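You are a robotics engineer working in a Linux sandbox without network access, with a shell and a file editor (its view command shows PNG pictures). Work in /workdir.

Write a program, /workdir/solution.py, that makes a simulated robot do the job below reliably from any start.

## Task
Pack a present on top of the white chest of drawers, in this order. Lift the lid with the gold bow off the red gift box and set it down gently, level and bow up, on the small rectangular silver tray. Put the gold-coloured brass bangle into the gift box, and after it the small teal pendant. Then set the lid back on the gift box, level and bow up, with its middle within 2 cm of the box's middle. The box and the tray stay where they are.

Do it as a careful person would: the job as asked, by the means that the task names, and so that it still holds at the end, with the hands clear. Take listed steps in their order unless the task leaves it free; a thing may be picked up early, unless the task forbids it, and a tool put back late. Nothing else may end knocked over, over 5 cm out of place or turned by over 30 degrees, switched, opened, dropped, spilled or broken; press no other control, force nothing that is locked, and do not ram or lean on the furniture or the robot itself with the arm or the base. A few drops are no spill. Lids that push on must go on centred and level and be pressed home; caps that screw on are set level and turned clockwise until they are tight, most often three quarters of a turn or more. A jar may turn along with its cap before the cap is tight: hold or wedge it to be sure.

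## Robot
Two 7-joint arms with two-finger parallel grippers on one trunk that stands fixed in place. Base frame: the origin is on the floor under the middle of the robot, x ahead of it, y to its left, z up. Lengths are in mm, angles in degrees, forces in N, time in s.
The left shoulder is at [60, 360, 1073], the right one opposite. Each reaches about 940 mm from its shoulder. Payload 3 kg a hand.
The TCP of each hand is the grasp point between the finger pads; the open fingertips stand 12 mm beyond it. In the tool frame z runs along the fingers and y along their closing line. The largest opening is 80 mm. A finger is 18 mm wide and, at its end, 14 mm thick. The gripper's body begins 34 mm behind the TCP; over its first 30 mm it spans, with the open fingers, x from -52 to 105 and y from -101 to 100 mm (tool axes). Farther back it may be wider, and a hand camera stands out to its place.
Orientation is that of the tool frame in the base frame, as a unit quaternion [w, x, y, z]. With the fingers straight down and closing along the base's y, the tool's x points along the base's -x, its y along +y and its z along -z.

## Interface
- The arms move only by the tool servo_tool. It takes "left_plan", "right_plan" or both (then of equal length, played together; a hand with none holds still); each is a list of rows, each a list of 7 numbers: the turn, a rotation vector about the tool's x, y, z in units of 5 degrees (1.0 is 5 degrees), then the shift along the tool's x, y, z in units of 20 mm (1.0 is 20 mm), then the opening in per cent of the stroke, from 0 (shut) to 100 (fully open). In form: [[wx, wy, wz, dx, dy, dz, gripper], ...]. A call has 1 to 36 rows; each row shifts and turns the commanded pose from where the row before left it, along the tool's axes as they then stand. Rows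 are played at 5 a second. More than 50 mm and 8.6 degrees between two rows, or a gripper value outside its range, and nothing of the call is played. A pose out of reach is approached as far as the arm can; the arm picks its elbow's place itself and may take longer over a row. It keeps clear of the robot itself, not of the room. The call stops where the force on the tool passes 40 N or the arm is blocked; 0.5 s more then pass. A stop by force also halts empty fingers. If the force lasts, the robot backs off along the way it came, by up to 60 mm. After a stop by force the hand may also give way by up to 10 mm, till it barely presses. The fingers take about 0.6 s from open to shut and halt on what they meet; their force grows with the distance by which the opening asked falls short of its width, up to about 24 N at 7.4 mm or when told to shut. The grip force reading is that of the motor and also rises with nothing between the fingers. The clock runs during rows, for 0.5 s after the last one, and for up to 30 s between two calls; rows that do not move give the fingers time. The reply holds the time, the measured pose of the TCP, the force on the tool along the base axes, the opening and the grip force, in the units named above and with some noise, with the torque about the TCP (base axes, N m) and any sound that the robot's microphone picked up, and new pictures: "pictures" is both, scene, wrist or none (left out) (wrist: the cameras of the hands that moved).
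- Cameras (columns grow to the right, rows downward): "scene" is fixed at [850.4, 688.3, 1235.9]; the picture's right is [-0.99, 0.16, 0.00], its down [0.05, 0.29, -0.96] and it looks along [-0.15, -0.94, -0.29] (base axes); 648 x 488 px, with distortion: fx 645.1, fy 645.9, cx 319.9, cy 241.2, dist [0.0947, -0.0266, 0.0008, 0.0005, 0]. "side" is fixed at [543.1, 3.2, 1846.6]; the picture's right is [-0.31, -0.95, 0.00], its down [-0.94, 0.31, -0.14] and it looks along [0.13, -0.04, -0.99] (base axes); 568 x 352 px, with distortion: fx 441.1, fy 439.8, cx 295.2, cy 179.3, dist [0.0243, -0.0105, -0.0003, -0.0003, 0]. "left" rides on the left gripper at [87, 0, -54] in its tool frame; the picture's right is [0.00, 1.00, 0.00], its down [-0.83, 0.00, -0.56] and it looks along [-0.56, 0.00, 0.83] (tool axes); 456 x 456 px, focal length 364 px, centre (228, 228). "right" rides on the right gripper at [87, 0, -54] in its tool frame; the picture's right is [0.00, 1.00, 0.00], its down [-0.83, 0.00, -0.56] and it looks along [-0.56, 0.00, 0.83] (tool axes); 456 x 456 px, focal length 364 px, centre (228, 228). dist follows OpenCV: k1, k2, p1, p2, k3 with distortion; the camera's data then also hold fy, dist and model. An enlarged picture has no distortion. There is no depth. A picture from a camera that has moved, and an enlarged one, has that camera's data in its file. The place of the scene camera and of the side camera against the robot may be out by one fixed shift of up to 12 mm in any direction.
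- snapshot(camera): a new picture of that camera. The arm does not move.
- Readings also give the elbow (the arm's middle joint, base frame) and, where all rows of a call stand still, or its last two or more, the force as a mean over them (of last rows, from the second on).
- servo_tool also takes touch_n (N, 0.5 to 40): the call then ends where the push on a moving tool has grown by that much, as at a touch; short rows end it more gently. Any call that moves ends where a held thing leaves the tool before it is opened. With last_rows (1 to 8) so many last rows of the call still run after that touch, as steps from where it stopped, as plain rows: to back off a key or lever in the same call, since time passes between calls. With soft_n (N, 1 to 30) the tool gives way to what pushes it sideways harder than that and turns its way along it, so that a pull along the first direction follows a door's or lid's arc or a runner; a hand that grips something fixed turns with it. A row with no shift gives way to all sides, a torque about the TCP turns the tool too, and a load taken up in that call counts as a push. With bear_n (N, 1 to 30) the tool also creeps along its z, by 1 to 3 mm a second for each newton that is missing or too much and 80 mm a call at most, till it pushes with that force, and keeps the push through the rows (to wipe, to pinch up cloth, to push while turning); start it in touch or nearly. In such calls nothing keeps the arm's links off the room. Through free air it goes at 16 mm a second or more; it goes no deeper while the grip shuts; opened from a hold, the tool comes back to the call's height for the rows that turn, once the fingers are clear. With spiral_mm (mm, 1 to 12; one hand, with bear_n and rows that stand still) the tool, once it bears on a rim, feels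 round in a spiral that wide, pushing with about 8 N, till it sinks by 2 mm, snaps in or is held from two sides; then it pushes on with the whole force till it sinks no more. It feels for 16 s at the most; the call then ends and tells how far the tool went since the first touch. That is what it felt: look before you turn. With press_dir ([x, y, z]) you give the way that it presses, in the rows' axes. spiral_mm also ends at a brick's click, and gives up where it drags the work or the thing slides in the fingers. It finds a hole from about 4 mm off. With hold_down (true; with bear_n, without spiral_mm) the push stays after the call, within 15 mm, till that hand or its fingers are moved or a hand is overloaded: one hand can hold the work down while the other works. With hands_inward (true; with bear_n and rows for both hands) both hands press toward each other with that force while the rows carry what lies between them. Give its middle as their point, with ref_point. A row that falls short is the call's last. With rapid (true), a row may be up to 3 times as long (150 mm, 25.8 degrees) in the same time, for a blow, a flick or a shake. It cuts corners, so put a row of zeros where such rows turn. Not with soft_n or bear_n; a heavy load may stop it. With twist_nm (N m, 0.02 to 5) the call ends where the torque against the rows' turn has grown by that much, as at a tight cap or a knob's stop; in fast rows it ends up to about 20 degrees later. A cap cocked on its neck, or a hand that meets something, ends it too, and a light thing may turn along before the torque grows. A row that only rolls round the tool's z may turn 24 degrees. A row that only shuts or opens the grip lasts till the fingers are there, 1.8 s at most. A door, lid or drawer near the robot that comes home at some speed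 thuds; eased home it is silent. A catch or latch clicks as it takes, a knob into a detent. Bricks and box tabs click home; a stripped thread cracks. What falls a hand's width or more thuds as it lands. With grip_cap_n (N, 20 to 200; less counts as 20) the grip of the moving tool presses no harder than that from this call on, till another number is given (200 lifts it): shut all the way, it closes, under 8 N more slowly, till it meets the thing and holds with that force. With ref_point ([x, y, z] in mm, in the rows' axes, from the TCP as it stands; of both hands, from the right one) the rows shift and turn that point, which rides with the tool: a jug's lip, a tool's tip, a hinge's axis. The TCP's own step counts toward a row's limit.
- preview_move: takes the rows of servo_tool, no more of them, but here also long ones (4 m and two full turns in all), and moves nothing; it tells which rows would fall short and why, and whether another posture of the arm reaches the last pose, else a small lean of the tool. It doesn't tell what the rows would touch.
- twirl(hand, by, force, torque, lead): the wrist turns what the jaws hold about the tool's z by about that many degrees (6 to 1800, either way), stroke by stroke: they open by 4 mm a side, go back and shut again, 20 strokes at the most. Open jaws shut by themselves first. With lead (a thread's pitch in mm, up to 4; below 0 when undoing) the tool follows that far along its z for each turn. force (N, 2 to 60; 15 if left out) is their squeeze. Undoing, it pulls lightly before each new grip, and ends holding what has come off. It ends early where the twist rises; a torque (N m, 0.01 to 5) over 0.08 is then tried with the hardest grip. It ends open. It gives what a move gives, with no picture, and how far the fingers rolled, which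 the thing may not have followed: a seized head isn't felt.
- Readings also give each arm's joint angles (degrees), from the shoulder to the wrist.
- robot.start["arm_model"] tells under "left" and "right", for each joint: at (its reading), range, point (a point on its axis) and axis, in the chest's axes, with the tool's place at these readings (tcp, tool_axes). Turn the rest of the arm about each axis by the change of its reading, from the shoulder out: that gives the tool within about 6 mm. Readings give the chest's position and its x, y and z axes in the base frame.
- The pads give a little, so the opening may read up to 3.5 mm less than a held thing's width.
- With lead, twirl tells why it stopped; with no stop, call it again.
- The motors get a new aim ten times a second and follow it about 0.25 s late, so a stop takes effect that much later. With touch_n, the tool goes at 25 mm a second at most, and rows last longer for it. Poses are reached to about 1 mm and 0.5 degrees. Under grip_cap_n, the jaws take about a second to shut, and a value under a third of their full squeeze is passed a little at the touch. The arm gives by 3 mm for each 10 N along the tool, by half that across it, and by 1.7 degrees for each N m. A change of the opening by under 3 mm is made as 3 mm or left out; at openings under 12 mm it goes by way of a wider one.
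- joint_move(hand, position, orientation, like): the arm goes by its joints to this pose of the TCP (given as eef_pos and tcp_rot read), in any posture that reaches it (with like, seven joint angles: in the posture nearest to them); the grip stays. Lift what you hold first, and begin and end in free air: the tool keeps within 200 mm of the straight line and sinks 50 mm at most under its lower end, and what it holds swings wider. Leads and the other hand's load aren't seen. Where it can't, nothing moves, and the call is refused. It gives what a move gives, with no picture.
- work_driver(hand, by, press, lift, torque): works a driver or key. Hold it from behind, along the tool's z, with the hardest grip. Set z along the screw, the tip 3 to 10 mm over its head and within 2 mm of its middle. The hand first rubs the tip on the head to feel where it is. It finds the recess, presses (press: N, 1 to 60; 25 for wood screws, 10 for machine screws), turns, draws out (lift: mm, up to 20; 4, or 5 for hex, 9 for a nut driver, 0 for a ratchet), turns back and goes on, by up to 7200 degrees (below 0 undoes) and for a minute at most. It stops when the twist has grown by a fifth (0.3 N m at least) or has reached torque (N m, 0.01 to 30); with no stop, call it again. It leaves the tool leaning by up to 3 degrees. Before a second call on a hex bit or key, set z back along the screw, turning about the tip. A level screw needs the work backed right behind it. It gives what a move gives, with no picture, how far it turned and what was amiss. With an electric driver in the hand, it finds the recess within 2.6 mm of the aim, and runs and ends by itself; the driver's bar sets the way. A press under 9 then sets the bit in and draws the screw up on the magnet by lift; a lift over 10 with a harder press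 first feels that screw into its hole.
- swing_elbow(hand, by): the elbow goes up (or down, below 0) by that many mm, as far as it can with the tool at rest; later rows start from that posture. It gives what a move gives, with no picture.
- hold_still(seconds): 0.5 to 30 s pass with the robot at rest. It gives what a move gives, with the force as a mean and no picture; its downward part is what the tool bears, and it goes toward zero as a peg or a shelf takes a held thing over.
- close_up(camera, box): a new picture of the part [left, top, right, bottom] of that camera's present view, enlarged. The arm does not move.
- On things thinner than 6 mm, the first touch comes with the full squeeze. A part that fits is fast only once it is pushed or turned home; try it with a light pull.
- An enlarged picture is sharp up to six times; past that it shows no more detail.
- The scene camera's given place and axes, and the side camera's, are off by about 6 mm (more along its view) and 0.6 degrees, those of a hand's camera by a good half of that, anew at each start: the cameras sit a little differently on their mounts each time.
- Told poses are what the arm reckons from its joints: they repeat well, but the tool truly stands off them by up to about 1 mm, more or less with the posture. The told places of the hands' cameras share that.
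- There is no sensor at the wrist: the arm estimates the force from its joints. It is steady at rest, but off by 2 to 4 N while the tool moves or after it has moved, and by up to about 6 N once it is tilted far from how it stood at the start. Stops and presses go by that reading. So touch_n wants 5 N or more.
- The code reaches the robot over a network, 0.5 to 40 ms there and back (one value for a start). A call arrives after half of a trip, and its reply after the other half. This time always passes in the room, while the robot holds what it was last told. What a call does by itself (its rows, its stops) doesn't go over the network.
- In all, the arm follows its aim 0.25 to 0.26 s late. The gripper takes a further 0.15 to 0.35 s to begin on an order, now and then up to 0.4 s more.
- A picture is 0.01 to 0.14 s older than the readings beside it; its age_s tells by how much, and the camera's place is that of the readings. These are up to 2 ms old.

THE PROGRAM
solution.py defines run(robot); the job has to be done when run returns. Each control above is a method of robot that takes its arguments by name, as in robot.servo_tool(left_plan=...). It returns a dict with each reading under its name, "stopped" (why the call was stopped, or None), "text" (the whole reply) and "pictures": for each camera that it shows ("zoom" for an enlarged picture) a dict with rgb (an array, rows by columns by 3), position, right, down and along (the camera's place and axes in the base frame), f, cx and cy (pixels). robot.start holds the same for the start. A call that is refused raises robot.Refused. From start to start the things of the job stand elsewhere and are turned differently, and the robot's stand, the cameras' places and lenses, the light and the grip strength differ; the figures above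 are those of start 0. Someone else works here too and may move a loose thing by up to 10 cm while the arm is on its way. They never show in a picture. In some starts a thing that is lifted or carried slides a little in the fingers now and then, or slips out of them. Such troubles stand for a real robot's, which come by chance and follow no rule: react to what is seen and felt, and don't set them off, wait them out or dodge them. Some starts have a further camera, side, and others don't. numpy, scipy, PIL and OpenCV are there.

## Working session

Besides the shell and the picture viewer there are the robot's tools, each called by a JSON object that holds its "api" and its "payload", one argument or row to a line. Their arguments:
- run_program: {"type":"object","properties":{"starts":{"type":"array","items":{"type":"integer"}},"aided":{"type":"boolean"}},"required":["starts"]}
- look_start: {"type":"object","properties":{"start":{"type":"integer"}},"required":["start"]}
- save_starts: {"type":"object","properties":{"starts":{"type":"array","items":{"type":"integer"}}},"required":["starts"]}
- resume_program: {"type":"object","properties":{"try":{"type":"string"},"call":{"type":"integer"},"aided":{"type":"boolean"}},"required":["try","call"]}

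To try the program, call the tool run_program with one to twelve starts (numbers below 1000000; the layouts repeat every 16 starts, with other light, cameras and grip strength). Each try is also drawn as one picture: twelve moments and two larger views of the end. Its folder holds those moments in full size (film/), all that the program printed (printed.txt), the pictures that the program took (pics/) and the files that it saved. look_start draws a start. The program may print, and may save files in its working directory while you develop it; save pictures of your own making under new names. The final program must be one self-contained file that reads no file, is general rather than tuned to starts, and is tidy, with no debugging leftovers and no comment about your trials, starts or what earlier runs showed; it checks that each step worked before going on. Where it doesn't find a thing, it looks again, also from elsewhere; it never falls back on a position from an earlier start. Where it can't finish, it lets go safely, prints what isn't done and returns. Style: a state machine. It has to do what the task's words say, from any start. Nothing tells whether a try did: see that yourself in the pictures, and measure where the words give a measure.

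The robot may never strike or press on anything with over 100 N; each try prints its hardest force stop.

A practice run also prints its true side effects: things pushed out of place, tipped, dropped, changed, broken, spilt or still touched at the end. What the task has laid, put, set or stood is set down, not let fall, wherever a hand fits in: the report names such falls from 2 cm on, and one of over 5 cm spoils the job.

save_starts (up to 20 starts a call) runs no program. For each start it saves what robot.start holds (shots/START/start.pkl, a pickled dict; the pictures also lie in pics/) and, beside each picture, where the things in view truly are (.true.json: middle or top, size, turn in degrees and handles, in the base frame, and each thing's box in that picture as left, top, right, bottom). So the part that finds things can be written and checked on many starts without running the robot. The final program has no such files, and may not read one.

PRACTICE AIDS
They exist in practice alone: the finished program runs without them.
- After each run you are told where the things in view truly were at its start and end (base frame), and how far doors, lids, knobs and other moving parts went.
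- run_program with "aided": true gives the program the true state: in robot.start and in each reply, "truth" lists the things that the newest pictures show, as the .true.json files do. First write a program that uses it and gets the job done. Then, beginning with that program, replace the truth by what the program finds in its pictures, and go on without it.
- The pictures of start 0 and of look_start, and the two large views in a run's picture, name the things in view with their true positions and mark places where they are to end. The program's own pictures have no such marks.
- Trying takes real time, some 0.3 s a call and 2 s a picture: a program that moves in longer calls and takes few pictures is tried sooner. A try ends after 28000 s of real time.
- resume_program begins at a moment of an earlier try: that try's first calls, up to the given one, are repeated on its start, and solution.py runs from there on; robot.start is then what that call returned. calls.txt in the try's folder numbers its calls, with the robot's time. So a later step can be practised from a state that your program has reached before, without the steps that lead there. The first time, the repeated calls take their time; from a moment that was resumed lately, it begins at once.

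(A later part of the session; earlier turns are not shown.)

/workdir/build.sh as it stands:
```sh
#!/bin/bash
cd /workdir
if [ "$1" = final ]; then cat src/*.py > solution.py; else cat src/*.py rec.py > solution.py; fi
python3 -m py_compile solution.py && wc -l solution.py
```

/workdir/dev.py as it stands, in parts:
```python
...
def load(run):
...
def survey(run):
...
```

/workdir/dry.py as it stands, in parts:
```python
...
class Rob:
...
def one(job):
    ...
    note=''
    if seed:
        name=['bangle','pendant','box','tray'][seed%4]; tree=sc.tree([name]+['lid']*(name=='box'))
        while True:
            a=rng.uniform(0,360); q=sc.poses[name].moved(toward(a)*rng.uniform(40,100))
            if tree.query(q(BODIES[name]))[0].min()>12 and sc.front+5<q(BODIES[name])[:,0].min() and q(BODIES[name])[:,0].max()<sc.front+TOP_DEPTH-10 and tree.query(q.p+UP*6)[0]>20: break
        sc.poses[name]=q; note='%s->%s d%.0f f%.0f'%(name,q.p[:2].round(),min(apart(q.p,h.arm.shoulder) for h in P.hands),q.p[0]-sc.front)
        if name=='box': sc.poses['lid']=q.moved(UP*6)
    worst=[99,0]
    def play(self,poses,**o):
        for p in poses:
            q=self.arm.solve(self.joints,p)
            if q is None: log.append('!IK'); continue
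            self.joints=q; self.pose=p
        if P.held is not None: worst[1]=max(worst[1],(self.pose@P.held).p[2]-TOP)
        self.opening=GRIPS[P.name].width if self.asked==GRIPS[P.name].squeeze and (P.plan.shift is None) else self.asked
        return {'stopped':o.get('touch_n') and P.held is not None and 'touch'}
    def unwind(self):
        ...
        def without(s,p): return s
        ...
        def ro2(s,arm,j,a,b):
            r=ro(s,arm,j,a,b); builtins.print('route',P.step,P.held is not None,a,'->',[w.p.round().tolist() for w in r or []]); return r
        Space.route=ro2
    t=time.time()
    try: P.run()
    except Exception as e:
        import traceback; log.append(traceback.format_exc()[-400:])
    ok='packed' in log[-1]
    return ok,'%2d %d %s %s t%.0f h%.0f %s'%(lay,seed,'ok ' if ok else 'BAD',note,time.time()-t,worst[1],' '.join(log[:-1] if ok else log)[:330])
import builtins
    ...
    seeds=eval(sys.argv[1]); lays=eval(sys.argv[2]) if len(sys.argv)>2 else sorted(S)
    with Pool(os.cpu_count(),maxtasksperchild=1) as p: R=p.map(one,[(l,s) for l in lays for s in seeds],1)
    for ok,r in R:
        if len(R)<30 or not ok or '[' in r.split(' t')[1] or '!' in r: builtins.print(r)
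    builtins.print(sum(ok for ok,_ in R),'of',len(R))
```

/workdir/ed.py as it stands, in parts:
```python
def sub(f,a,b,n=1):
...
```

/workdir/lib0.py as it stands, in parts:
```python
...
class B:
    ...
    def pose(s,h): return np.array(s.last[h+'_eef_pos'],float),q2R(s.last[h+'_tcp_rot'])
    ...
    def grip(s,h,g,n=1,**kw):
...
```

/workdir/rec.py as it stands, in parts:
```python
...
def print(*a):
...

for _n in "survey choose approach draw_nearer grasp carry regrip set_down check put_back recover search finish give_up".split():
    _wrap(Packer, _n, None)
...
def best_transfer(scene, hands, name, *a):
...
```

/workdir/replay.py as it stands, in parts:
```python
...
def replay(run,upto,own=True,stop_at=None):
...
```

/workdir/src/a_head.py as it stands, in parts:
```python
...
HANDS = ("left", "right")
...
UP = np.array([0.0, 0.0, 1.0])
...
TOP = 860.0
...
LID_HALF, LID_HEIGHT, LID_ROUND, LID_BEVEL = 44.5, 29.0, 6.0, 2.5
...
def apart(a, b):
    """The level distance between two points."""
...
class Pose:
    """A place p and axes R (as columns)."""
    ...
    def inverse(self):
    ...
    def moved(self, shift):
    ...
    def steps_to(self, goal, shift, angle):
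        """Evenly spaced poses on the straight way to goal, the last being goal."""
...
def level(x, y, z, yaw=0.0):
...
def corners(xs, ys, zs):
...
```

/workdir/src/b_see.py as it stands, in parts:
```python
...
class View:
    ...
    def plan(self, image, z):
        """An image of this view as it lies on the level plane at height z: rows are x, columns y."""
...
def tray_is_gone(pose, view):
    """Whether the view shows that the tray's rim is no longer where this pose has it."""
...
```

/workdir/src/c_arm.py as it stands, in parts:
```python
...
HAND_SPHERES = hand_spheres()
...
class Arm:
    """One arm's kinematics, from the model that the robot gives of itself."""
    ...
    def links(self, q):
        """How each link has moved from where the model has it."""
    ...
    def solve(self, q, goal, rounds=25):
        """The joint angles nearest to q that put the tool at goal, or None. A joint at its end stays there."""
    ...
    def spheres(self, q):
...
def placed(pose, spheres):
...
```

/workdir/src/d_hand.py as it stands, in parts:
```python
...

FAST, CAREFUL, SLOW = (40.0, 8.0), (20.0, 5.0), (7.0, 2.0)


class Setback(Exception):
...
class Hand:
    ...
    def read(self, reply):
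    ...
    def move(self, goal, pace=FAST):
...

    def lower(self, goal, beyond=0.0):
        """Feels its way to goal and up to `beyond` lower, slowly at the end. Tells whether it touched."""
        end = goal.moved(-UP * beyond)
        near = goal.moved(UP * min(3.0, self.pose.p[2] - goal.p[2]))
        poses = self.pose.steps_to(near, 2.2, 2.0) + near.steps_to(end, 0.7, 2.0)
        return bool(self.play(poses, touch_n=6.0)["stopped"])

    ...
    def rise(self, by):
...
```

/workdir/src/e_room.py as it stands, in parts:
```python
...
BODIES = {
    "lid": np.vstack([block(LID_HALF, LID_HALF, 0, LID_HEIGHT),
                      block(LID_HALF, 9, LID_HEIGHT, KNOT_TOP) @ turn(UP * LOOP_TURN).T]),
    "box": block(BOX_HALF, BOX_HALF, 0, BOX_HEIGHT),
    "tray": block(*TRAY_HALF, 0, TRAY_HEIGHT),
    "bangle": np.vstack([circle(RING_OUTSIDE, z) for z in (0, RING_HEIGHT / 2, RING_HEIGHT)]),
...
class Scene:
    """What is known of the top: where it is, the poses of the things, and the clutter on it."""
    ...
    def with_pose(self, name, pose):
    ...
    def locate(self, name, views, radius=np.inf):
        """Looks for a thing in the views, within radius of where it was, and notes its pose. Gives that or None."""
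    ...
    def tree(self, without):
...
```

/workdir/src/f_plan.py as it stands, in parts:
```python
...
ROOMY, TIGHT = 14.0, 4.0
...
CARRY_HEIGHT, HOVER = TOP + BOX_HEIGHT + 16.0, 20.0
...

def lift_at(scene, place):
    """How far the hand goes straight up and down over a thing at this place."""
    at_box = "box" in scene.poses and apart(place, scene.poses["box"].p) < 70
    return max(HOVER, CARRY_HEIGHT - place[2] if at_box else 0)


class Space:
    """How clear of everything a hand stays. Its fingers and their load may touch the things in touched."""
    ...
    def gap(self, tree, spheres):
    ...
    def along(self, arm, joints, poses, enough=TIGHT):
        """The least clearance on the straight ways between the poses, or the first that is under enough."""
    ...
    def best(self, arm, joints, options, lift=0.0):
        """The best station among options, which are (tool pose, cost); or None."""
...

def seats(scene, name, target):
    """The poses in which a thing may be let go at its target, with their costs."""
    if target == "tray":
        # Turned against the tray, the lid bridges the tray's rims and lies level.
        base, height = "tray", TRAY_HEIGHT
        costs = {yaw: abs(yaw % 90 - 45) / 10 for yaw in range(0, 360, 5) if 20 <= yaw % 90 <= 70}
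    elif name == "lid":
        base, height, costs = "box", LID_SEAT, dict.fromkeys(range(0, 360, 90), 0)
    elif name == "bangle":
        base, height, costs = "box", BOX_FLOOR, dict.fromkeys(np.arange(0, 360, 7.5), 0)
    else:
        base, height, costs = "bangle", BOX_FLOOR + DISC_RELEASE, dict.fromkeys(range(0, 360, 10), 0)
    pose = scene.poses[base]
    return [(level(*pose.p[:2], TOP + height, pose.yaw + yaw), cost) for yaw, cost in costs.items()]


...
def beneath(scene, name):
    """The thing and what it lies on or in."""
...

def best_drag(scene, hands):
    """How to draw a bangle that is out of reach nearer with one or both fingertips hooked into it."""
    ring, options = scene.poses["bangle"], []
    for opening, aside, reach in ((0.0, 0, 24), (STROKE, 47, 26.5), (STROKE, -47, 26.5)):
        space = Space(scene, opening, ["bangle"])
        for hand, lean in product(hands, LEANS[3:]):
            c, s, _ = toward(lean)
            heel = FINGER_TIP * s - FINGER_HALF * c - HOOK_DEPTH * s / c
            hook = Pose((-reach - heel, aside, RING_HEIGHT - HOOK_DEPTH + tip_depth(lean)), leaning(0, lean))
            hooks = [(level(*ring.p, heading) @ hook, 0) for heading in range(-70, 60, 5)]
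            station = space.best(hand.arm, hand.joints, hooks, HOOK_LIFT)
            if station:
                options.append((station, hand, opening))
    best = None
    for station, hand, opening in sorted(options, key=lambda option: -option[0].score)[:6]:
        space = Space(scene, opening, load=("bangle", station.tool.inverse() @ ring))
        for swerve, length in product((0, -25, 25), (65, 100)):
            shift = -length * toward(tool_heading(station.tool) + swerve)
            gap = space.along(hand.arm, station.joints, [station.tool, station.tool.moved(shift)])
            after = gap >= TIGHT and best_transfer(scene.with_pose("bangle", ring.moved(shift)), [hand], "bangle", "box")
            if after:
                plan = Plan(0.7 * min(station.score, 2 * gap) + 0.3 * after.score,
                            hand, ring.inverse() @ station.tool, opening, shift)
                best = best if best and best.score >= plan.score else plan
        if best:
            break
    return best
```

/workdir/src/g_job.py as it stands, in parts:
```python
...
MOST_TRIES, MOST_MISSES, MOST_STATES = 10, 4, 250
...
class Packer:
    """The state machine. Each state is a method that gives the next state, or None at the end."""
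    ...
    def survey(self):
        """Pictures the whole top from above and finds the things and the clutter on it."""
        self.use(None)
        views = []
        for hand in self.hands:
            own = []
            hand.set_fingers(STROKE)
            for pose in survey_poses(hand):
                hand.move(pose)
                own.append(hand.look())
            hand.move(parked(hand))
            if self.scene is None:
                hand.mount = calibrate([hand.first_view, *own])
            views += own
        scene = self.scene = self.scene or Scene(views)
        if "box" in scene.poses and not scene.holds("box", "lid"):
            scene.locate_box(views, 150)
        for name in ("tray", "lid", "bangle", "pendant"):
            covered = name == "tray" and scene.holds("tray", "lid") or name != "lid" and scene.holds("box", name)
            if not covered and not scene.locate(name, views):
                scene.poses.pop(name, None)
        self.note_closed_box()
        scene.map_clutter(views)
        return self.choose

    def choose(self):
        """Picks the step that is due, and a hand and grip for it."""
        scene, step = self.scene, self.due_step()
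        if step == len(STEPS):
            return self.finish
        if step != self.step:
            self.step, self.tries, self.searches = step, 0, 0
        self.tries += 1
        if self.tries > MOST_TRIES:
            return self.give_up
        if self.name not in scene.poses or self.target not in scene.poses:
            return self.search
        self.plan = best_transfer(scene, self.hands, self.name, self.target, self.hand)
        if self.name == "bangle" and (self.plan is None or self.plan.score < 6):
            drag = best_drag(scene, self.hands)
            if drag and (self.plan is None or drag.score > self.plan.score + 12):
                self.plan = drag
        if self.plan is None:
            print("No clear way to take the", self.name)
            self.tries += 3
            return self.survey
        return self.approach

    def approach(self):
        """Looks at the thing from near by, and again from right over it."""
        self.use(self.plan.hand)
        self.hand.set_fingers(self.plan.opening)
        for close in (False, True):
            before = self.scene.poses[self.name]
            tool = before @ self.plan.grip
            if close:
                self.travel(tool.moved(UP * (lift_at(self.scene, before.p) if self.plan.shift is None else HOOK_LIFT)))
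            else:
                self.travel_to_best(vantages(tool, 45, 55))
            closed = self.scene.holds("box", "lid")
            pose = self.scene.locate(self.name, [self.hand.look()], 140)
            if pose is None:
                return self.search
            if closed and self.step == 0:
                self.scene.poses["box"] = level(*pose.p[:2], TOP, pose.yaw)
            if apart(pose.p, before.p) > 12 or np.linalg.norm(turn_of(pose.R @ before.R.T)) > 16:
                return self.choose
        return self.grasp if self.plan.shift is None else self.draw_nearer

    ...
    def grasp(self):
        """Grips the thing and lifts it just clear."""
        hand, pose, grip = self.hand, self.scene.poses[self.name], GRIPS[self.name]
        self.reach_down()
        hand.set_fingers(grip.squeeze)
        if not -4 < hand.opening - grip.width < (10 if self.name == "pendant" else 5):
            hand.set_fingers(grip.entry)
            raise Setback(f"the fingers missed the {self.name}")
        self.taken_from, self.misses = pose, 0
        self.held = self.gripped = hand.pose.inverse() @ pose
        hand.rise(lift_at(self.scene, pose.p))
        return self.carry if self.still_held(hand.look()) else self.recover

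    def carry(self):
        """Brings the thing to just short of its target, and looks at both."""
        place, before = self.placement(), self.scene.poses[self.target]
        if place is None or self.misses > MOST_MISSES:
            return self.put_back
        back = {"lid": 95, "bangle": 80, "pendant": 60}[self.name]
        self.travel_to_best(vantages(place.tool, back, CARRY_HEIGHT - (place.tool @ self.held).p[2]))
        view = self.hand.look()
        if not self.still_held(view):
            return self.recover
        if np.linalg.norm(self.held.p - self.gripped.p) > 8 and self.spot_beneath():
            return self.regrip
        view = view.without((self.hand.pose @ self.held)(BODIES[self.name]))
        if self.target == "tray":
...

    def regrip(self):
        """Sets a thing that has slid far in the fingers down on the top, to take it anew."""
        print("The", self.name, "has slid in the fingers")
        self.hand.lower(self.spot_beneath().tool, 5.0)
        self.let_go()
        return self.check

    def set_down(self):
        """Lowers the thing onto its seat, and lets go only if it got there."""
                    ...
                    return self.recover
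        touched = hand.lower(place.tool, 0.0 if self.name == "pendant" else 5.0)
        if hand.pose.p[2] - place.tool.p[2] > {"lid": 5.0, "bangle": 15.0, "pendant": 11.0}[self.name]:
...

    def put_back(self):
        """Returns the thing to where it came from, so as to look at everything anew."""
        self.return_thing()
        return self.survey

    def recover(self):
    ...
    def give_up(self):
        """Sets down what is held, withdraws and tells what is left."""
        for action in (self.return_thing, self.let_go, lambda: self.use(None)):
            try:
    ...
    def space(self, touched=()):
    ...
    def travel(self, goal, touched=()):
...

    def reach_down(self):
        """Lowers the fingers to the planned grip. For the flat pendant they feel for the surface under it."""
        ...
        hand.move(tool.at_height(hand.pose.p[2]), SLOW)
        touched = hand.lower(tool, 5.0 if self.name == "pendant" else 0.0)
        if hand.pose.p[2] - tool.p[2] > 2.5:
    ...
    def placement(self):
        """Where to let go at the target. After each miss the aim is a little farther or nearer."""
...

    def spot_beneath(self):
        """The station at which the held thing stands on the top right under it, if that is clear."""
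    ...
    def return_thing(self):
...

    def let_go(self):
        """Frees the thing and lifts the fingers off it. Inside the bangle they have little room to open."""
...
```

```bash
cd /workdir; pgrep -af dry.py | head -3; export OMP_NUM_THREADS=1; cat > t18.py <<'EOF'
from dev import *
rows=pickle.load(open('v/moves.pkl','rb'))
arms={}
def null(arm,q):
    moves=arm.links(q); tool=moves[-1]@arm.tool
    axes=np.array([m.R@a for m,a in zip(moves,arm.axes)]); points=np.array([m(p) for m,p in zip(moves,arm.points)])
    J=np.vstack([np.cross(axes,tool.p-points).T,300*axes.T]); n=np.linalg.svd(J)[2][-1]
    return n*np.sign(n[2])
out=[]
for run,i,h,p0,R0,p1,R1,q0,q1,n,dt in rows:
    if run not in arms:
        st=pickle.load(open(run+'/log.pkl','rb'))[0][2]; arms[run]={k:Arm(k,st) for k in HANDS}
    arm=arms[run][h]; a,b=Pose(p0,R0),Pose(p1,R1); d=np.linalg.norm(p1-p0)
    if d<30 or i<5: continue
    q=q0
    for t in a.steps_to(b,18,6):
        q=arm.solve(q,t)
        if q is None: break
    if q is None: continue
    qd=arm.solve(q0,b)
    nn=null(arm,q1); e=nn@(q1-q)
    out.append((run[-7:],i,h[0],d,n,e,nn@(q1-qd) if qd is not None else np.nan,q0,q1,q,nn))
pickle.dump(out,open('v/nulls.pkl','wb'))
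e=np.array([o[5] for o in out]); print(len(e),np.percentile(np.abs(e),[50,80,90,97,100]),np.nanpercentile(np.abs([o[6] for o in out]),[50,80,90,97,100]))
for o in sorted(out,key=lambda o:-abs(o[5]))[:45:2]: print(*o[:3],'%.0f n%d e%.0f'%o[3:6],o[7].round().astype(int),o[8].round().astype(int),o[9].round().astype(int))
EOF
python3 t18.py
```

```text
803 [0.86796676 1.8363936  2.65678401 4.10952932 7.07096962] [ 1.1039834   3.52158876  5.09007394  9.00281067 24.02544485]
start36 135 r 213 n6 e-7 [  19   -6  -10  135  -21   17 -153] [  21  -28  -32  144  -17   26 -179] [  18  -27  -28  145  -13   25 -182]
start41 184 r 214 n6 e-7 [  26   -6  -17  135  -22   17 -152] [  25  -29  -36  144  -21   27 -177] [  22  -28  -32  144  -17   26 -179]
start43 167 l 214 n6 e-6 [  24   -5  -16  135  -22   17 -152] [  24  -29  -35  144  -20   26 -177] [  21  -28  -32  144  -17   26 -179]
start41 87 r 359 n9 e6 [  34   36    8   88   -8   42 -174] [  15   52    2   75   -9    8 -171] [  16   52    0   75   -5    8 -174]
start55 122 r 217 n6 e-6 [  26   -6  -17  135  -23   16 -151] [  25  -30  -35  144  -22   27 -176] [  22  -29  -33  144  -18   26 -178]
start41 62 r 81 n5 e-5 [  54   33  -26  115  -18   -6 -140] [  43   43  -17   96  -12    3 -147] [  42   43  -16   95  -16    3 -144]
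start41 164 r 215 n6 e-5 [  45   -7  -36  135  -29   18 -147] [  38  -35  -47  143  -37   31 -165] [  35  -34  -45  143  -34   30 -167]
start52 258 r 403 n11 e-5 [  54   -2  -25  110  -37   37 -128] [  44  -39  -52  142  -44   34 -161] [  42  -37  -51  142  -41   33 -163]
start40 34 r 247 n13 e-5 [  22   61   -5   52   -7   32 -161] [  54   29  -24  110  -18   11 -137] [  52   29  -22  110  -21   11 -135]
start41 182 r 316 n8 e5 [  37   34   -6   87   -5   46 -150] [  25   -6  -16  135  -22   17 -152] [  28   -6  -20  135  -23   17 -151]
start52 290 r 401 n11 e-5 [  64   -3  -34  110  -38   37 -128] [  49  -43  -56  141  -51   38 -156] [  47  -41  -54  142  -48   36 -157]
start31 20 r 403 n11 e4 [  11   -2   18  110  -34   36 -129] [  10  -26  -21  144   -4   26 -188] [  12  -26  -23  145   -7   26 -187]
start32 136 l 389 n10 e4 [  49   52  -23   68  -16   34 -122] [  39   -6  -31  135  -26   16 -150] [  42   -6  -34  135  -27   16 -149]
start22 82 l 215 n6 e-4 [ -17   -6   26  135  -11   16 -160] [  -8  -24   -3  144   12   26 -200] [ -10  -24    0  144   14   27 -202]
start40 52 r 46 n2 e-4 [  19   17   -2  131   -9    3 -169] [  19   23   -1  121   -5    6 -173] [  17   23    0  121   -8    6 -171]
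start37 12 l 402 n11 e4 [  10   -2   19  110  -34   36 -130] [  10  -26  -20  145   -4   25 -188] [  11  -26  -22  145   -6   25 -187]
start55 98 r 181 n5 e4 [  20   41   -4   78    3   46 -178] [  23   13    1  123   -1   23 -179] [  26   13   -1  123    0   23 -180]
start55 100 r 46 n2 e-4 [  23   14    2  123    0   23 -180] [  26   21   -1  113    1   26 -180] [  23   21    1  113   -1   26 -179]
start42 34 r 227 n12 e-4 [  22   52   -4   66   -8   34 -161] [  37   39   -3   89  -11   24 -160] [  36   39   -1   89  -13   24 -158]
start41 69 r 225 n12 e3 [  29   42   -1   96  -16    1 -158] [  10   72   12   47  -15   21 -174] [  11   72   10   47  -13   20 -175]
start32 107 r 261 n7 e3 [  28   36   -8   93   -8   23 -158] [  25   -6  -16  135  -22   17 -152] [  28   -6  -19  135  -23   17 -152]
start41 45 r 333 n9 e3 [  28   44    4   71  -12   53 -143] [  13   -5   -4  135  -19   16 -155] [  15   -5   -6  135  -20   16 -154]
start55 12 l 402 n11 e3 [  -2   -2   30  110  -33   35 -130] [   1  -25  -12  145    3   26 -194] [   3  -25  -14  145    1   25 -192]
```

```bash
cd /workdir; export OMP_NUM_THREADS=1; cat replay.py; cat > t19.py <<'EOF'
from replay import *
ns,P,log=replay('runs/014_start22',90,stop_at='draw_nearer')
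globals().update(ns)
sc=P.scene; h=P.hand; print(h.joints,P.plan.score,P.plan.shift)
c=sc.clutter; m=np.hypot(c[:,0]-679,c[:,1]+250)<40
for z in range(900,970,8):
    k=m&(np.abs(c[:,2]-z)<1); print(z,k.sum(),c[k][:,:2].min(0) if k.any() else '',c[k][:,:2].max(0) if k.any() else '')
tool=sc.poses['bangle']@P.plan.grip
sp=Space(sc,80,load=('bangle',P.plan.grip.inverse()))
for name,q in (('actual',h.joints),('parked',np.array(log[83][2]['right_joint angles']))):
    q=h.arm.solve(q,tool.moved(UP*15)); q=h.arm.solve(q,tool)
    print(name,q.round(),sp.along(h.arm,q,[tool,tool.moved(P.plan.shift)],-99))
EOF
python3 t19.py 2>&1 | tail -16
```

```text
# replay(run, upto): runs the run's own solution against its log; gives the namespace and the packer as it stood
import pickle,os,tempfile
class Stop(BaseException): pass
def replay(run,upto,own=True,stop_at=None):
    L=pickle.load(open(run+'/log.pkl','rb')); src=open(run+'/solution.py' if own else 'solution.py').read()
    src=src.split('\nimport builtins as _b')[0]; ns={}; exec(src,ns)
    class Rob:
        Refused=type('R',(Exception,),{}); start=L[0][2]; k=0
        def servo_tool(s,**kw):
            if s.k>=upto: raise Stop
            s.k+=1; return L[s.k][2]
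    rob=Rob(); P=ns['Packer'](rob)
    if stop_at:
        f=getattr(ns['Packer'],stop_at)
        def g(s,*a):
            if rob.k>=upto: raise Stop
            return f(s,*a)
        setattr(ns['Packer'],stop_at,g)
    try: P.run()
    except Stop: pass
    return ns,P,L
[   5.4   66.4    9.7   51.6  -58.2   32.3 -111.3] 17.034487504435468 [-93.96926208  34.20201433  -0.        ]
900 99 [ 668. -276.] [ 696. -224.]
908 87 [ 668. -272.] [ 696. -224.]
916 72 [ 668. -268.] [ 696. -228.]
924 55 [ 668. -264.] [ 696. -232.]
932 39 [ 668. -260.] [ 696. -236.]
940 24 [ 672. -256.] [ 692. -240.]
948 0  
956 0  
964 0  
actual [   5.   68.    9.   51.  -58.   32. -111.] -8.054233766653518
parked [  26.   71.  -30.   55.   -5.   22. -132.] 11.958373552426224
```

```bash
cd /workdir; export OMP_NUM_THREADS=1; cat > t20.py <<'EOF'
from dev import *
import re
tiles=[]
for run in sorted(glob.glob('runs/01[34]_*')):
    tr=open(run+'/trace.txt').read()
    calls=[int(re.findall(r'#(\d+) [^\n]*PIC',m)[0]) for m in re.findall(r'STATE carry 0\n(.*?)STATE',tr,re.S) if 'PIC' in m]
    helds=[eval(re.findall(r'nfit \d+ (\[.*?\]) yaw (\S+)',m)[0][0])+[float(re.findall(r'nfit \d+ (\[.*?\]) yaw (\S+)',m)[0][1])] for m in re.findall(r'STATE carry 0\n(.*?)STATE',tr,re.S) if 'PIC' in m and 'nfit' in m]
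    L,V,M,T=survey(run); S=[v for v in V if v.call>0][:6]; sc=Scene(S); t0=sc.locate('tray',S)
    for c,hd in zip(calls,helds):
        v=[v for v in V if v.call==c][0]; w=v.without(level(*hd)(BODIES['lid']))
        sc.poses['tray']=t0; t=time.time(); p=sc.locate('tray',[w],140)
        print(run[-7:],c,t0,'->',p,'gone',tray_is_gone(t0,w),'%.1f'%(time.time()-t))
EOF
python3 t20.py; cat v/dry1.txt v/dry1.time
```

```text
start31 36 [646.0, 56.0, 860.0] yaw 56.0 tilt 0.0 -> [650.0, 64.0, 860.0] yaw 80.0 tilt 0.0 gone False 0.8
start32 35 [904.0, 56.0, 860.0] yaw -4.0 tilt 0.0 -> [898.0, 60.0, 860.0] yaw -8.0 tilt 0.0 gone False 0.9
start34 37 [686.0, 118.0, 860.0] yaw -24.0 tilt 0.0 -> [684.0, 118.0, 860.0] yaw -28.0 tilt 0.0 gone False 0.9
start36 35 [670.0, 16.0, 860.0] yaw -8.0 tilt 0.0 -> [670.0, 16.0, 860.0] yaw -12.0 tilt 0.0 gone False 0.9
start37 35 [708.0, 120.0, 860.0] yaw -8.0 tilt 0.0 -> [704.0, 124.0, 860.0] yaw -12.0 tilt 0.0 gone False 0.8
start40 36 [772.0, 34.0, 860.0] yaw -68.0 tilt 0.0 -> [774.0, 34.0, 860.0] yaw -68.0 tilt 0.0 gone False 0.8
start41 35 [666.0, 162.0, 860.0] yaw 8.0 tilt 0.0 -> [662.0, 160.0, 860.0] yaw 0.0 tilt 0.0 gone False 0.9
start42 36 [802.0, 130.0, 860.0] yaw 0.0 tilt 0.0 -> [818.0, 144.0, 860.0] yaw 84.0 tilt 0.0 gone False 0.9
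start43 58 [872.0, 96.0, 860.0] yaw 8.0 tilt 0.0 -> [858.0, 78.0, 860.0] yaw -76.0 tilt 0.0 gone False 0.9
start45 36 [678.0, 54.0, 860.0] yaw 80.0 tilt 0.0 -> [674.0, 52.0, 860.0] yaw 92.0 tilt 0.0 gone False 0.9
start22 69 [894.0, 120.0, 860.0] yaw -84.0 tilt 0.0 -> [890.0, 122.0, 860.0] yaw -80.0 tilt 0.0 gone False 0.9
start41 33 [666.0, 162.0, 860.0] yaw 8.0 tilt 0.0 -> [662.0, 160.0, 860.0] yaw 0.0 tilt 0.0 gone False 0.9
start41 75 [666.0, 162.0, 860.0] yaw 8.0 tilt 0.0 -> [660.0, 158.0, 860.0] yaw -8.0 tilt 0.0 gone False 0.9
start52 33 [672.0, 14.0, 860.0] yaw -8.0 tilt 0.0 -> None gone False 0.7
start52 76 [672.0, 14.0, 860.0] yaw -8.0 tilt 0.0 -> [666.0, 12.0, 860.0] yaw -16.0 tilt 0.0 gone False 0.8
start53 34 [710.0, 120.0, 860.0] yaw -8.0 tilt 0.0 -> [708.0, 118.0, 860.0] yaw 0.0 tilt 0.0 gone False 0.9
start55 34 [676.0, -78.0, 860.0] yaw -4.0 tilt 0.0 -> None gone False 0.9
 0 2 BAD box->[ 854. -116.] d831 f284 t4 h0 [No clear way to take the lid] survey [No clear way to take the lid] survey [No clear way to take the lid] survey [Not done: the lid onto the tray; the bangle into the box; the pendant into the box; the lid onto the box]
 0 3 BAD tray->[951.  84.] d932 f381 t2 h0 [No clear way to take the lid] survey [No clear way to take the lid] survey [No clear way to take the lid] survey [Not done: the lid onto the tray; the bangle into the box; the pendant into the box; the lid onto the box]
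 0 7 ok  tray->[885. 110.] d863 f315 t9 h60 l:L35/4(16) b:R20/15(26) p:R30/-2(27) l:L35/-20(20)
 1 2 ok  box->[903. -17.] d910 f333 t185 h48 l:R39/3(13) bDRAG:R42/-35(9) bDRAG:R35/20(26) bDRAG:R30/15(27) bDRAG:R30/0(26) bDRAG:R30/15(26) bDRAG:R30/20(26) b:R42/-45(-3) p:R42/-58(-2) [No clear way to take the lid] survey !IK unwind l:R39/28(16)
 1 3 ok  tray->[693. 102.] d683 f123 t13 h48 l:R39/3(20) bDRAG:R42/-35(11) b:R35/30(8) p:R35/32(17) l:R39/32(27)
 1 7 ok  tray->[655.  21.] d684 f85 t30 h48 l:R39/3(20) bDRAG:R42/-35(11) b:R35/30(8) p:R35/32(17) l:R39/12(25)
 2 3 ok  tray->[733. 146.] d706 f211 t8 h48 l:R30/3(28) b:R25/-30(16) p:R30/-59(27) l:R30/34(33)
 2 7 ok  tray->[620.  52.] d639 f98 t9 h48 l:R30/3(28) b:R25/-30(16) p:R30/-59(27) l:R30/34(33)
 3 3 ok  tray->[797.  92.] d784 f227 t9 h60 l:R30/3(26) b:R20/8(26) p:R15/23(37) l:L25/-5(30)
 3 7 ok  tray->[839.  67.] d832 f269 t8 h48 l:R30/3(28) b:R20/15(26) p:R15/23(37) l:R30/36(28)
 4 3 ok  tray->[665. -31.] d689 f93 t13 h88 l:L15/4(30) b:R15/-8(26) p:R20/39(30) l:L20/-30(32)
 4 7 ok  tray->[651. -33.] d676 f79 t10 h73 l:L15/4(30) b:R15/-8(26) p:R25/39(30) l:L15/-34(31)
 5 3 ok  tray->[755. 148.] d726 f135 t9 h60 l:L30/4(26) b:L25/-30(28) p:L20/-40(29) l:L25/-24(35)
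 5 5 BAD pendant->[ 762. -197.] d721 f142 t11 h48 l:L30/4(26) b:L25/-0(28) [No clear way to take the pendant] survey [No clear way to take the pendant] survey [No clear way to take the pendant] survey [Not done: the pendant into the box; the lid onto the box]
 5 7 ok  tray->[717.  67.] d719 f97 t11 h88 l:L30/4(26) b:L25/15(28) p:L25/-40(29) l:L25/-24(35)
 6 3 ok  tray->[916.  47.] d911 f392 t19 h73 l:L45/3(-3) [Setback: no clear way] bDRAG:R42/-10(16) b:R30/-8(27) p:R20/-11(35) l:L45/-10(2)
 6 7 ok  tray->[863. 206.] d818 f339 t14 h48 l:L35/3(24) bDRAG:R42/-10(16) b:R30/-8(27) p:R20/-11(35) l:L35/-10(27)
 7 3 ok  tray->[725. -48.] d734 f155 t7 h60 l:R25/4(30) b:R20/15(30) p:R30/-22(23) l:R25/20(35)
 7 7 ok  tray->[649.  12.] d685 f79 t8 h48 l:R25/4(30) b:R20/15(30) p:R20/-37(35) l:R25/30(35)
 8 2 BAD box->[900. -17.] d907 f330 t234 h48 l:R39/3(14) [No clear way to take the bangle] survey [No clear way to take the bangle] survey [No clear way to take the bangle] survey [Not done: the bangle into the box; the pendant into the box; the lid onto the box]
 8 3 ok  tray->[819.  62.] d815 f249 t10 h48 l:R35/3(22) b:R30/15(16) p:R30/14(17) l:R35/6(26)
 8 7 ok  tray->[706. -32.] d724 f136 t10 h73 l:R35/3(22) b:R30/30(20) p:R30/29(18) l:R35/6(26)
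 9 3 ok  tray->[617. 169.] d589 f95 t10 h73 l:R15/4(30) b:R45/15(-3) p:R15/-38(20) l:R15/46(32)
 9 7 ok  tray->[755. 165.] d722 f233 t18 h48 l:L15/4(30) bDRAG:R42/15(16) b:R30/-0(22) p:R15/-8(37) l:L15/-14(32)
10 3 ok  tray->[826.  59.] d823 f256 t9 h48 l:R25/3(29) b:R25/8(23) p:R25/32(26) l:R30/28(33)
10 7 ok  tray->[811.  77.] d802 f241 t11 h48 l:R25/3(29) b:R25/8(30) p:R25/32(31) l:R30/34(33)
11 3 ok  tray->[919. 124.] d890 f347 t8 h48 l:L39/4(21) b:R25/0(25) p:R15/28(37) l:L35/-9(22)
11 7 BAD tray->[961.  99.] d938 f389 t4 h0 [No clear way to take the lid] survey [No clear way to take the lid] survey [No clear way to take the lid] survey [Not done: the lid onto the tray; the bangle into the box; the pendant into the box; the lid onto the box]
12 3 BAD tray->[758.  93.] d747 f236 t26 h60 l:R25/3(29) b:L25/-38(23) p:R42/-9(-22) survey p:R42/-9(-22) survey p:R42/-9(-23) survey p:R42/-9(-23) survey unwind p:R42/-9(-22) survey p:R42/-9(-22) survey p:R42/-9(-23) survey p:R42/-9(-23) survey unwind p:R42/-9(-22) survey p:R42/-9(-22) survey [Not done: the pendant into the box; the lid onto the box]
12 7 ok  tray->[668.  98.] d662 f146 t8 h48 l:R25/3(29) b:R20/22(30) p:R45/-9(-1) l:R25/40(34)
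13 3 ok  tray->[629.  61.] d643 f107 t8 h48 l:R20/3(30) b:R15/15(30) p:R15/29(37) l:R20/38(36)
13 7 ok  tray->[687.   1.] d722 f165 t10 h73 l:R20/3(30) b:R15/22(24) p:R15/29(30) l:R20/13(35)
14 2 BAD box->[870. -28.] d876 f248 t16 h48 l:R30/4(26) [No clear way to take the bangle] survey [No clear way to take the bangle] survey [No clear way to take the bangle] survey [Not done: the bangle into the box; the pendant into the box; the lid onto the box]
14 3 ok  tray->[739. 106.] d725 f117 t8 h48 l:L30/4(26) b:L20/-7(9) p:L20/-11(27) l:L25/-24(34)
14 4 BAD bangle->[938.  92.] d918 f316 t13 h48 l:L30/4(26) [No clear way to take the bangle] survey [No clear way to take the bangle] survey [No clear way to take the bangle] survey [Not done: the bangle into the box; the pendant into the box; the lid onto the box]
14 7 ok  tray->[692.  94.] d685 f70 t8 h60 l:L30/4(26) b:L25/-15(25) p:L20/-48(28) l:L25/-24(34)
15 3 ok  tray->[693.  84.] d690 f123 t19 h48 l:R20/3(31) bDRAG:R35/0(23) b:R20/15(30) p:R20/-48(35) l:R20/34(36)
15 7 ok  tray->[655.   3.] d693 f85 t18 h48 l:R20/3(31) bDRAG:R35/0(23) b:R20/15(30) p:R15/42(25) l:R20/30(36)
120 of 128

real	14m48.964s
user	25m59.793s
sys	0m4.501s
```

```bash
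cd /workdir; cp -r src v/src_014; cat ed.py; python3 - <<'EOF'
from ed import *
# --- feel farther
sub(D,'''FAST, CAREFUL, SLOW = (40.0, 8.0), (20.0, 5.0), (7.0, 2.0)
''','''FAST, CAREFUL, SLOW = (40.0, 8.0), (20.0, 5.0), (7.0, 2.0)
FEEL = 9.0
''')
sub(D,'''    def lower(self, goal, beyond=0.0):''','''    def lower(self, goal, beyond=FEEL):''')
sub(G,'''hand.lower(place.tool, 0.0 if self.name == "pendant" else 5.0)''','''hand.lower(place.tool, 0.0 if self.name == "pendant" else FEEL)''')
sub(G,'''hand.lower(tool, 5.0 if self.name == "pendant" else 0.0)''','''hand.lower(tool, FEEL if self.name == "pendant" else 0.0)''')

# --- free spots and relays
sub(F,'''def lift_at(scene, place):
    """How far the hand goes straight up and down over a thing at this place."""
    at_box = "box" in scene.poses and apart(place, scene.poses["box"].p) < 70
    return max(HOVER, CARRY_HEIGHT - place[2] if at_box else 0)
''','''def at_box(scene, place):
    return "box" in scene.poses and apart(place, scene.poses["box"].p) < 70


def lift_at(scene, place):
    """How far the hand goes straight up and down over a thing at this place."""
    return max(HOVER, CARRY_HEIGHT - place[2] if at_box(scene, place) else 0)
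''')
sub(F,'''def seats(scene, name, target):
    """The poses in which a thing may be let go at its target, with their costs."""
    if target == "tray":''','''def free_spots(scene, name):
    """A few places on the top with room for a thing, near the front and between the arms."""
    grid = corners(scene.front + np.arange(75.0, 290.0, 15.0), np.arange(-300.0, 301.0, 15.0), (TOP,))
    room = scene.tree([name]).query(grid + UP * 5)[0] - np.linalg.norm(BODIES[name][:, :2], axis=1).max()
    cost = np.hypot(grid[:, 0] - scene.front - 130, grid[:, 1]) - 4 * np.minimum(room, 45) + 1000 * (room < 0)
    spots = []
    for spot in grid[np.argsort(cost)]:
        if len(spots) < 4 and all(apart(spot, other) > 40 for other in spots):
            spots.append(spot)
    return spots


def seats(scene, name, target):
    """The poses in which a thing may be let go at its target, with their costs."""
    if target == "top":
        return [(level(*spot, yaw), 3 * rank) for rank, spot in enumerate(free_spots(scene, name))
                for yaw in range(0, 360, 20)]
    if target == "tray":''')
sub(F,'''def best_drag(scene, hands):''','''def best_relay(scene, hands, name, target):
    """How to move a thing that no one grip takes to its target to a free spot from which one does."""
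    later = scene.with_pose(name, level(*free_spots(scene, name)[0]))
    return best_transfer(later, hands, name, target) and best_transfer(scene, hands, name, "top")


def best_drag(scene, hands):''')
sub(G,'''                self.plan = drag
        if self.plan is None:''','''                self.plan = drag
        self.plan = self.plan or best_relay(scene, self.hands, self.name, self.target)
        if self.plan is None:''')
sub(G,'''                return self.choose
        return self.grasp if self.plan.shift is None else self.draw_nearer
''','''                return self.choose
        if not self.plan_is_clear():
            return self.choose
        return self.grasp if self.plan.shift is None else self.draw_nearer
''')
sub(G,'''        self.taken_from, self.misses = pose, 0
        self.held = self.gripped = hand.pose.inverse() @ pose
        hand.rise(lift_at(self.scene, pose.p))
''','''        self.taken_from, self.misses = None if at_box(self.scene, pose.p) else pose, 0
        self.held = self.gripped = hand.pose.inverse() @ pose
        if self.name == "lid" and pose.tilt > 3:
            # Lifted as it lies, a cocked lid would jam on the box and take it along.
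            upright = level(*pose.p, pose.yaw).moved(UP * LID_HALF * np.sin(np.radians(pose.tilt)))
            hand.move(upright @ self.held.inverse(), SLOW)
        hand.rise(lift_at(self.scene, (hand.pose @ self.held).p))
''')
sub(G,'''        place, before = self.placement(), self.scene.poses[self.target]
        if place is None or self.misses > MOST_MISSES:
            return self.put_back
''','''        place, before = self.placement(), self.scene.poses[self.target]
        if place is None:
            self.taken_from = None
        if place is None or self.misses > MOST_MISSES:
            return self.set_aside
''')
sub(G,'''        if np.linalg.norm(self.held.p - self.gripped.p) > 8 and self.spot_beneath():
            return self.regrip
''','''        if np.linalg.norm(self.held.p - self.gripped.p) > 8 and self.target == "box":
            print("The", self.name, "has slid in the fingers")
            return self.set_aside
''')
sub(G,'''    def regrip(self):
        """Sets a thing that has slid far in the fingers down on the top, to take it anew."""
        print("The", self.name, "has slid in the fingers")
        self.hand.lower(self.spot_beneath().tool, 5.0)
        self.let_go()
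        return self.check

''','')
sub(G,'''    def put_back(self):
        """Returns the thing to where it came from, so as to look at everything anew."""
        self.return_thing()
        return self.survey
''','''    def set_aside(self):
        """Frees the hand, so as to look at everything anew and take another grip."""
        self.put_down()
        return self.survey
''')
s=open(G).read()
s=s.replace('self.put_back','self.set_aside').replace('(self.return_thing, self.let_go,','(self.put_down, self.let_go,')
a=s.index('    def spot_beneath(self)'); b=s.index('    def let_go(self)')
s=s[:a]+'''    def put_down(self):
        """Sets the held thing down where it came from or on a free spot, or else right where it is."""
        if self.held is None:
            return
        hand, options = self.hand, seats(self.scene, self.name, "top")
        if self.taken_from is not None:
            options.append((self.taken_from, -20))
        station = self.space(["tray"]).best(hand.arm, hand.joints,
                                            [(seat @ self.held.inverse(), cost) for seat, cost in options], HOVER)
        if station:
            self.travel(station.tool.moved(UP * HOVER), ["tray"])
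        hand.lower(station.tool if station else hand.pose.moved(UP * (TOP - (hand.pose @ self.held).p[2])))
        self.let_go()

'''+s[b:]
s=s.replace('''    def reach_down(self):''','''    def plan_is_clear(self):
        """Whether the rest of the plan is clear in the posture that the arm has come to."""
        hand, tool = self.hand, self.scene.poses[self.name] @ self.plan.grip
        way = [hand.pose, tool] if self.plan.shift is None else [hand.pose, tool, tool.moved(self.plan.shift)]
        return self.space(beneath(self.scene, self.name)).along(hand.arm, hand.joints, way, TIGHT - 2) >= TIGHT - 2

    def reach_down(self):''')
open(G,'w').write(s)
s=open('rec.py').read().replace('regrip ','').replace('put_back','set_aside'); open('rec.py','w').write(s)
EOF
./build.sh; grep -n 'put_back\|return_thing\|spot_beneath' src/*.py
```

```text
def sub(f,a,b,n=1):
    s=open(f).read(); assert s.count(a)>=1,(f,a); assert n!=1 or s.count(a)==1,(f,a,s.count(a)); open(f,'w').write(s.replace(a,b))
A,B,C,D,E_,F,G=['src/%s.py'%n for n in ('a_head','b_see','c_arm','d_hand','e_room','f_plan','g_job')]
1652 solution.py
```

```bash
cd /workdir; export OMP_NUM_THREADS=1; python3 - <<'EOF'
from ed import *
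sub(G,'''> 8 and self.target == "box":''','''> 8 and self.target == "box" and self.tries < 4:''')
sub(G,'''        hand, options = self.hand, seats(self.scene, self.name, "top")
''','''        hand, options, lift = self.hand, seats(self.scene, self.name, "top"), CARRY_HEIGHT - TOP
''')
sub(G,'''for seat, cost in options], HOVER)
        if station:
            self.travel(station.tool.moved(UP * HOVER), ["tray"])''','''for seat, cost in options], lift)
        if station:
            self.travel(station.tool.moved(UP * lift), ["tray"])''')
sub(F,'''np.arange(-300.0, 301.0, 15.0), (TOP,))''','''scene.middle + np.arange(-360.0, 361.0, 15.0), (TOP,))''')
s=open('dry.py').read()
s=s.replace("worst=[99,0]","worst=[99,0,'']")
s=s.replace("""            self.joints=q; self.pose=p
""","""            self.joints=q; self.pose=p
            g=sp.gap(sp.for_body,np.vstack([self.arm.spheres(q),placed(p,HAND_SPHERES)]))
            if g<worst[0]: worst[0]=g; worst[2]=P.name[0]+str(P.step)
""").replace("""    def play(self,poses,**o):
""","""    def play(self,poses,**o):
        sp=Space(sc,self.opening,(),P.held and (P.name,P.held))
""").replace("t%.0f h%.0f %s'%(lay,seed,'ok ' if ok else 'BAD',note,time.time()-t,worst[1],","t%.0f h%.0f g%.0f%s %s'%(lay,seed,'ok ' if ok else 'BAD',note,time.time()-t,worst[1],worst[0],worst[2],")
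s=s.replace("""R=p.map(one,[(l,s) for l in lays for s in seeds],1)""","""R=p.map(one,[(l,s) for l in lays for s in seeds] if not isinstance(seeds,set) else sorted(seeds),1)""")
s=s.replace("'[' in r.split(' t')[1]","'[N' in r or '[S' in r or 'survey' in r or 'REPLAN' in r")
s=s.replace("    t=time.time()\n    try: P.run()","""    pc=Packer.plan_is_clear
    def pc2(s):
        r=pc(s)
        if not r: log.append('REPLAN')
        return r
    Packer.plan_is_clear=pc2
    t=time.time()
    try: P.run()""")
open('dry.py','w').write(s)
EOF
./build.sh; time python3 dry.py '{(0,2),(1,2),(8,2),(12,3),(14,2),(6,3)}|{(l,0) for l in range(16)}'
```

```text
1652 solution.py
 0 0 ok   t11 h48 g10p2 l:L35/4(16) b:R20/15(26) p:R30/-2(27) l:L39/-20(21)
 0 2 ok  box->[ 854. -116.] d831 f284 t17 h48 g10p2 l:R20/4(31) survey l:L35/24(22) b:R20/15(26) p:R30/-2(27) l:L35/-20(23) survey l:R20/-37(26)
 1 0 ok   t15 h48 g3b1 l:R39/3(20) bDRAG:R42/-35(11) b:R35/30(8) p:R35/32(17) l:R39/22(26)
 1 2 BAD box->[903. -17.] d910 f333 t160 h48 g-1b1 l:R39/3(13) bDRAG:R42/-35(9) bDRAG:R35/20(26) bDRAG:R30/15(27) bDRAG:R30/0(26) bDRAG:R30/15(26) bDRAG:R30/20(26) b:R42/-45(-3) p:R42/-58(-2) survey [No clear way to take the pendant] survey [No clear way to take the pendant] survey [No clear way to take the pendant] survey [Not done: the pendant into the box; the lid onto the bo
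 2 0 ok   t9 h48 g8b1 l:R30/3(28) b:R25/-30(16) p:R30/-59(27) l:R30/34(33)
 3 0 ok   t11 h60 g10b1 l:R20/3(30) b:R20/8(26) p:R15/15(33) l:R15/36(34)
 4 0 ok   t11 h88 g7p2 l:L15/4(30) b:R15/-8(23) p:R30/-44(8) l:L15/-30(31)
 5 0 ok   t10 h48 g8b1 l:L30/4(26) b:L25/-0(28) p:L20/-40(29) l:L25/-24(35)
 6 0 ok   t24 h48 g2b1 l:L42/3(17) REPLAN bDRAG:R45/-50(11) b:R35/-15(20) p:R20/-11(35) l:L42/-10(19)
 6 3 ok  tray->[916.  47.] d911 f392 t26 h73 g2b1 l:L45/3(-3) [Setback: no clear way] REPLAN bDRAG:R45/-50(11) b:R35/-15(20) p:R20/-11(35) l:L45/-10(2)
 7 0 ok   t8 h48 g-1p2 l:R25/4(30) b:R20/15(30) p:R15/-59(-2) l:R25/20(35)
 8 0 ok   t12 h60 g6b1 l:R35/3(22) b:R30/15(20) p:R35/-1(18) l:R35/6(26)
 8 2 BAD box->[900. -17.] d907 f330 t231 h48 g15l0 l:R39/3(14) [No clear way to take the bangle] survey [No clear way to take the bangle] survey [No clear way to take the bangle] survey [Not done: the bangle into the box; the pendant into the box; the lid onto the box]
 9 0 ok   t12 h72 g-3b1 l:R15/4(30) b:R45/15(-4) p:R25/14(24) l:R15/42(35)
10 0 ok   t10 h48 g8b1 l:R30/3(28) b:R25/8(30) p:R25/32(31) l:R35/24(28)
11 0 ok   t9 h60 g8b1 l:L25/4(28) b:R25/0(25) p:R15/28(37) l:L25/-14(31)
12 0 ok   t16 h48 g4p2 l:R25/3(29) b:R20/22(30) p:R45/-9(-1) survey p:R42/-9(-22) survey p:R20/-23(28) l:R25/40(33)
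12 3 ok  tray->[758.  93.] d747 f236 t14 h60 g3p2 l:R25/3(29) b:L25/-38(23) p:R42/-9(-22) survey p:R20/17(26) l:R30/34(34)
13 0 ok   t11 h60 g10b1 l:R20/3(30) b:R20/15(29) p:R15/22(36) l:R20/34(36)
14 0 ok   t11 h60 g10b1 l:L30/4(26) b:L20/15(9) p:L25/-33(28) l:L25/-20(34)
14 2 ok  box->[870. -28.] d876 f248 t22 h48 g6b1 l:R30/4(26) b:L15/15(9) survey b:R30/-25(20) p:R25/-18(24) l:R30/35(33)
15 0 ok   t17 h48 g10b1 l:R20/3(31) bDRAG:R35/0(23) b:R20/15(30) p:R20/-48(35) l:R20/34(36)
20 of 22
real	6m8.687s
user	11m2.283s
sys	0m0.904s
```

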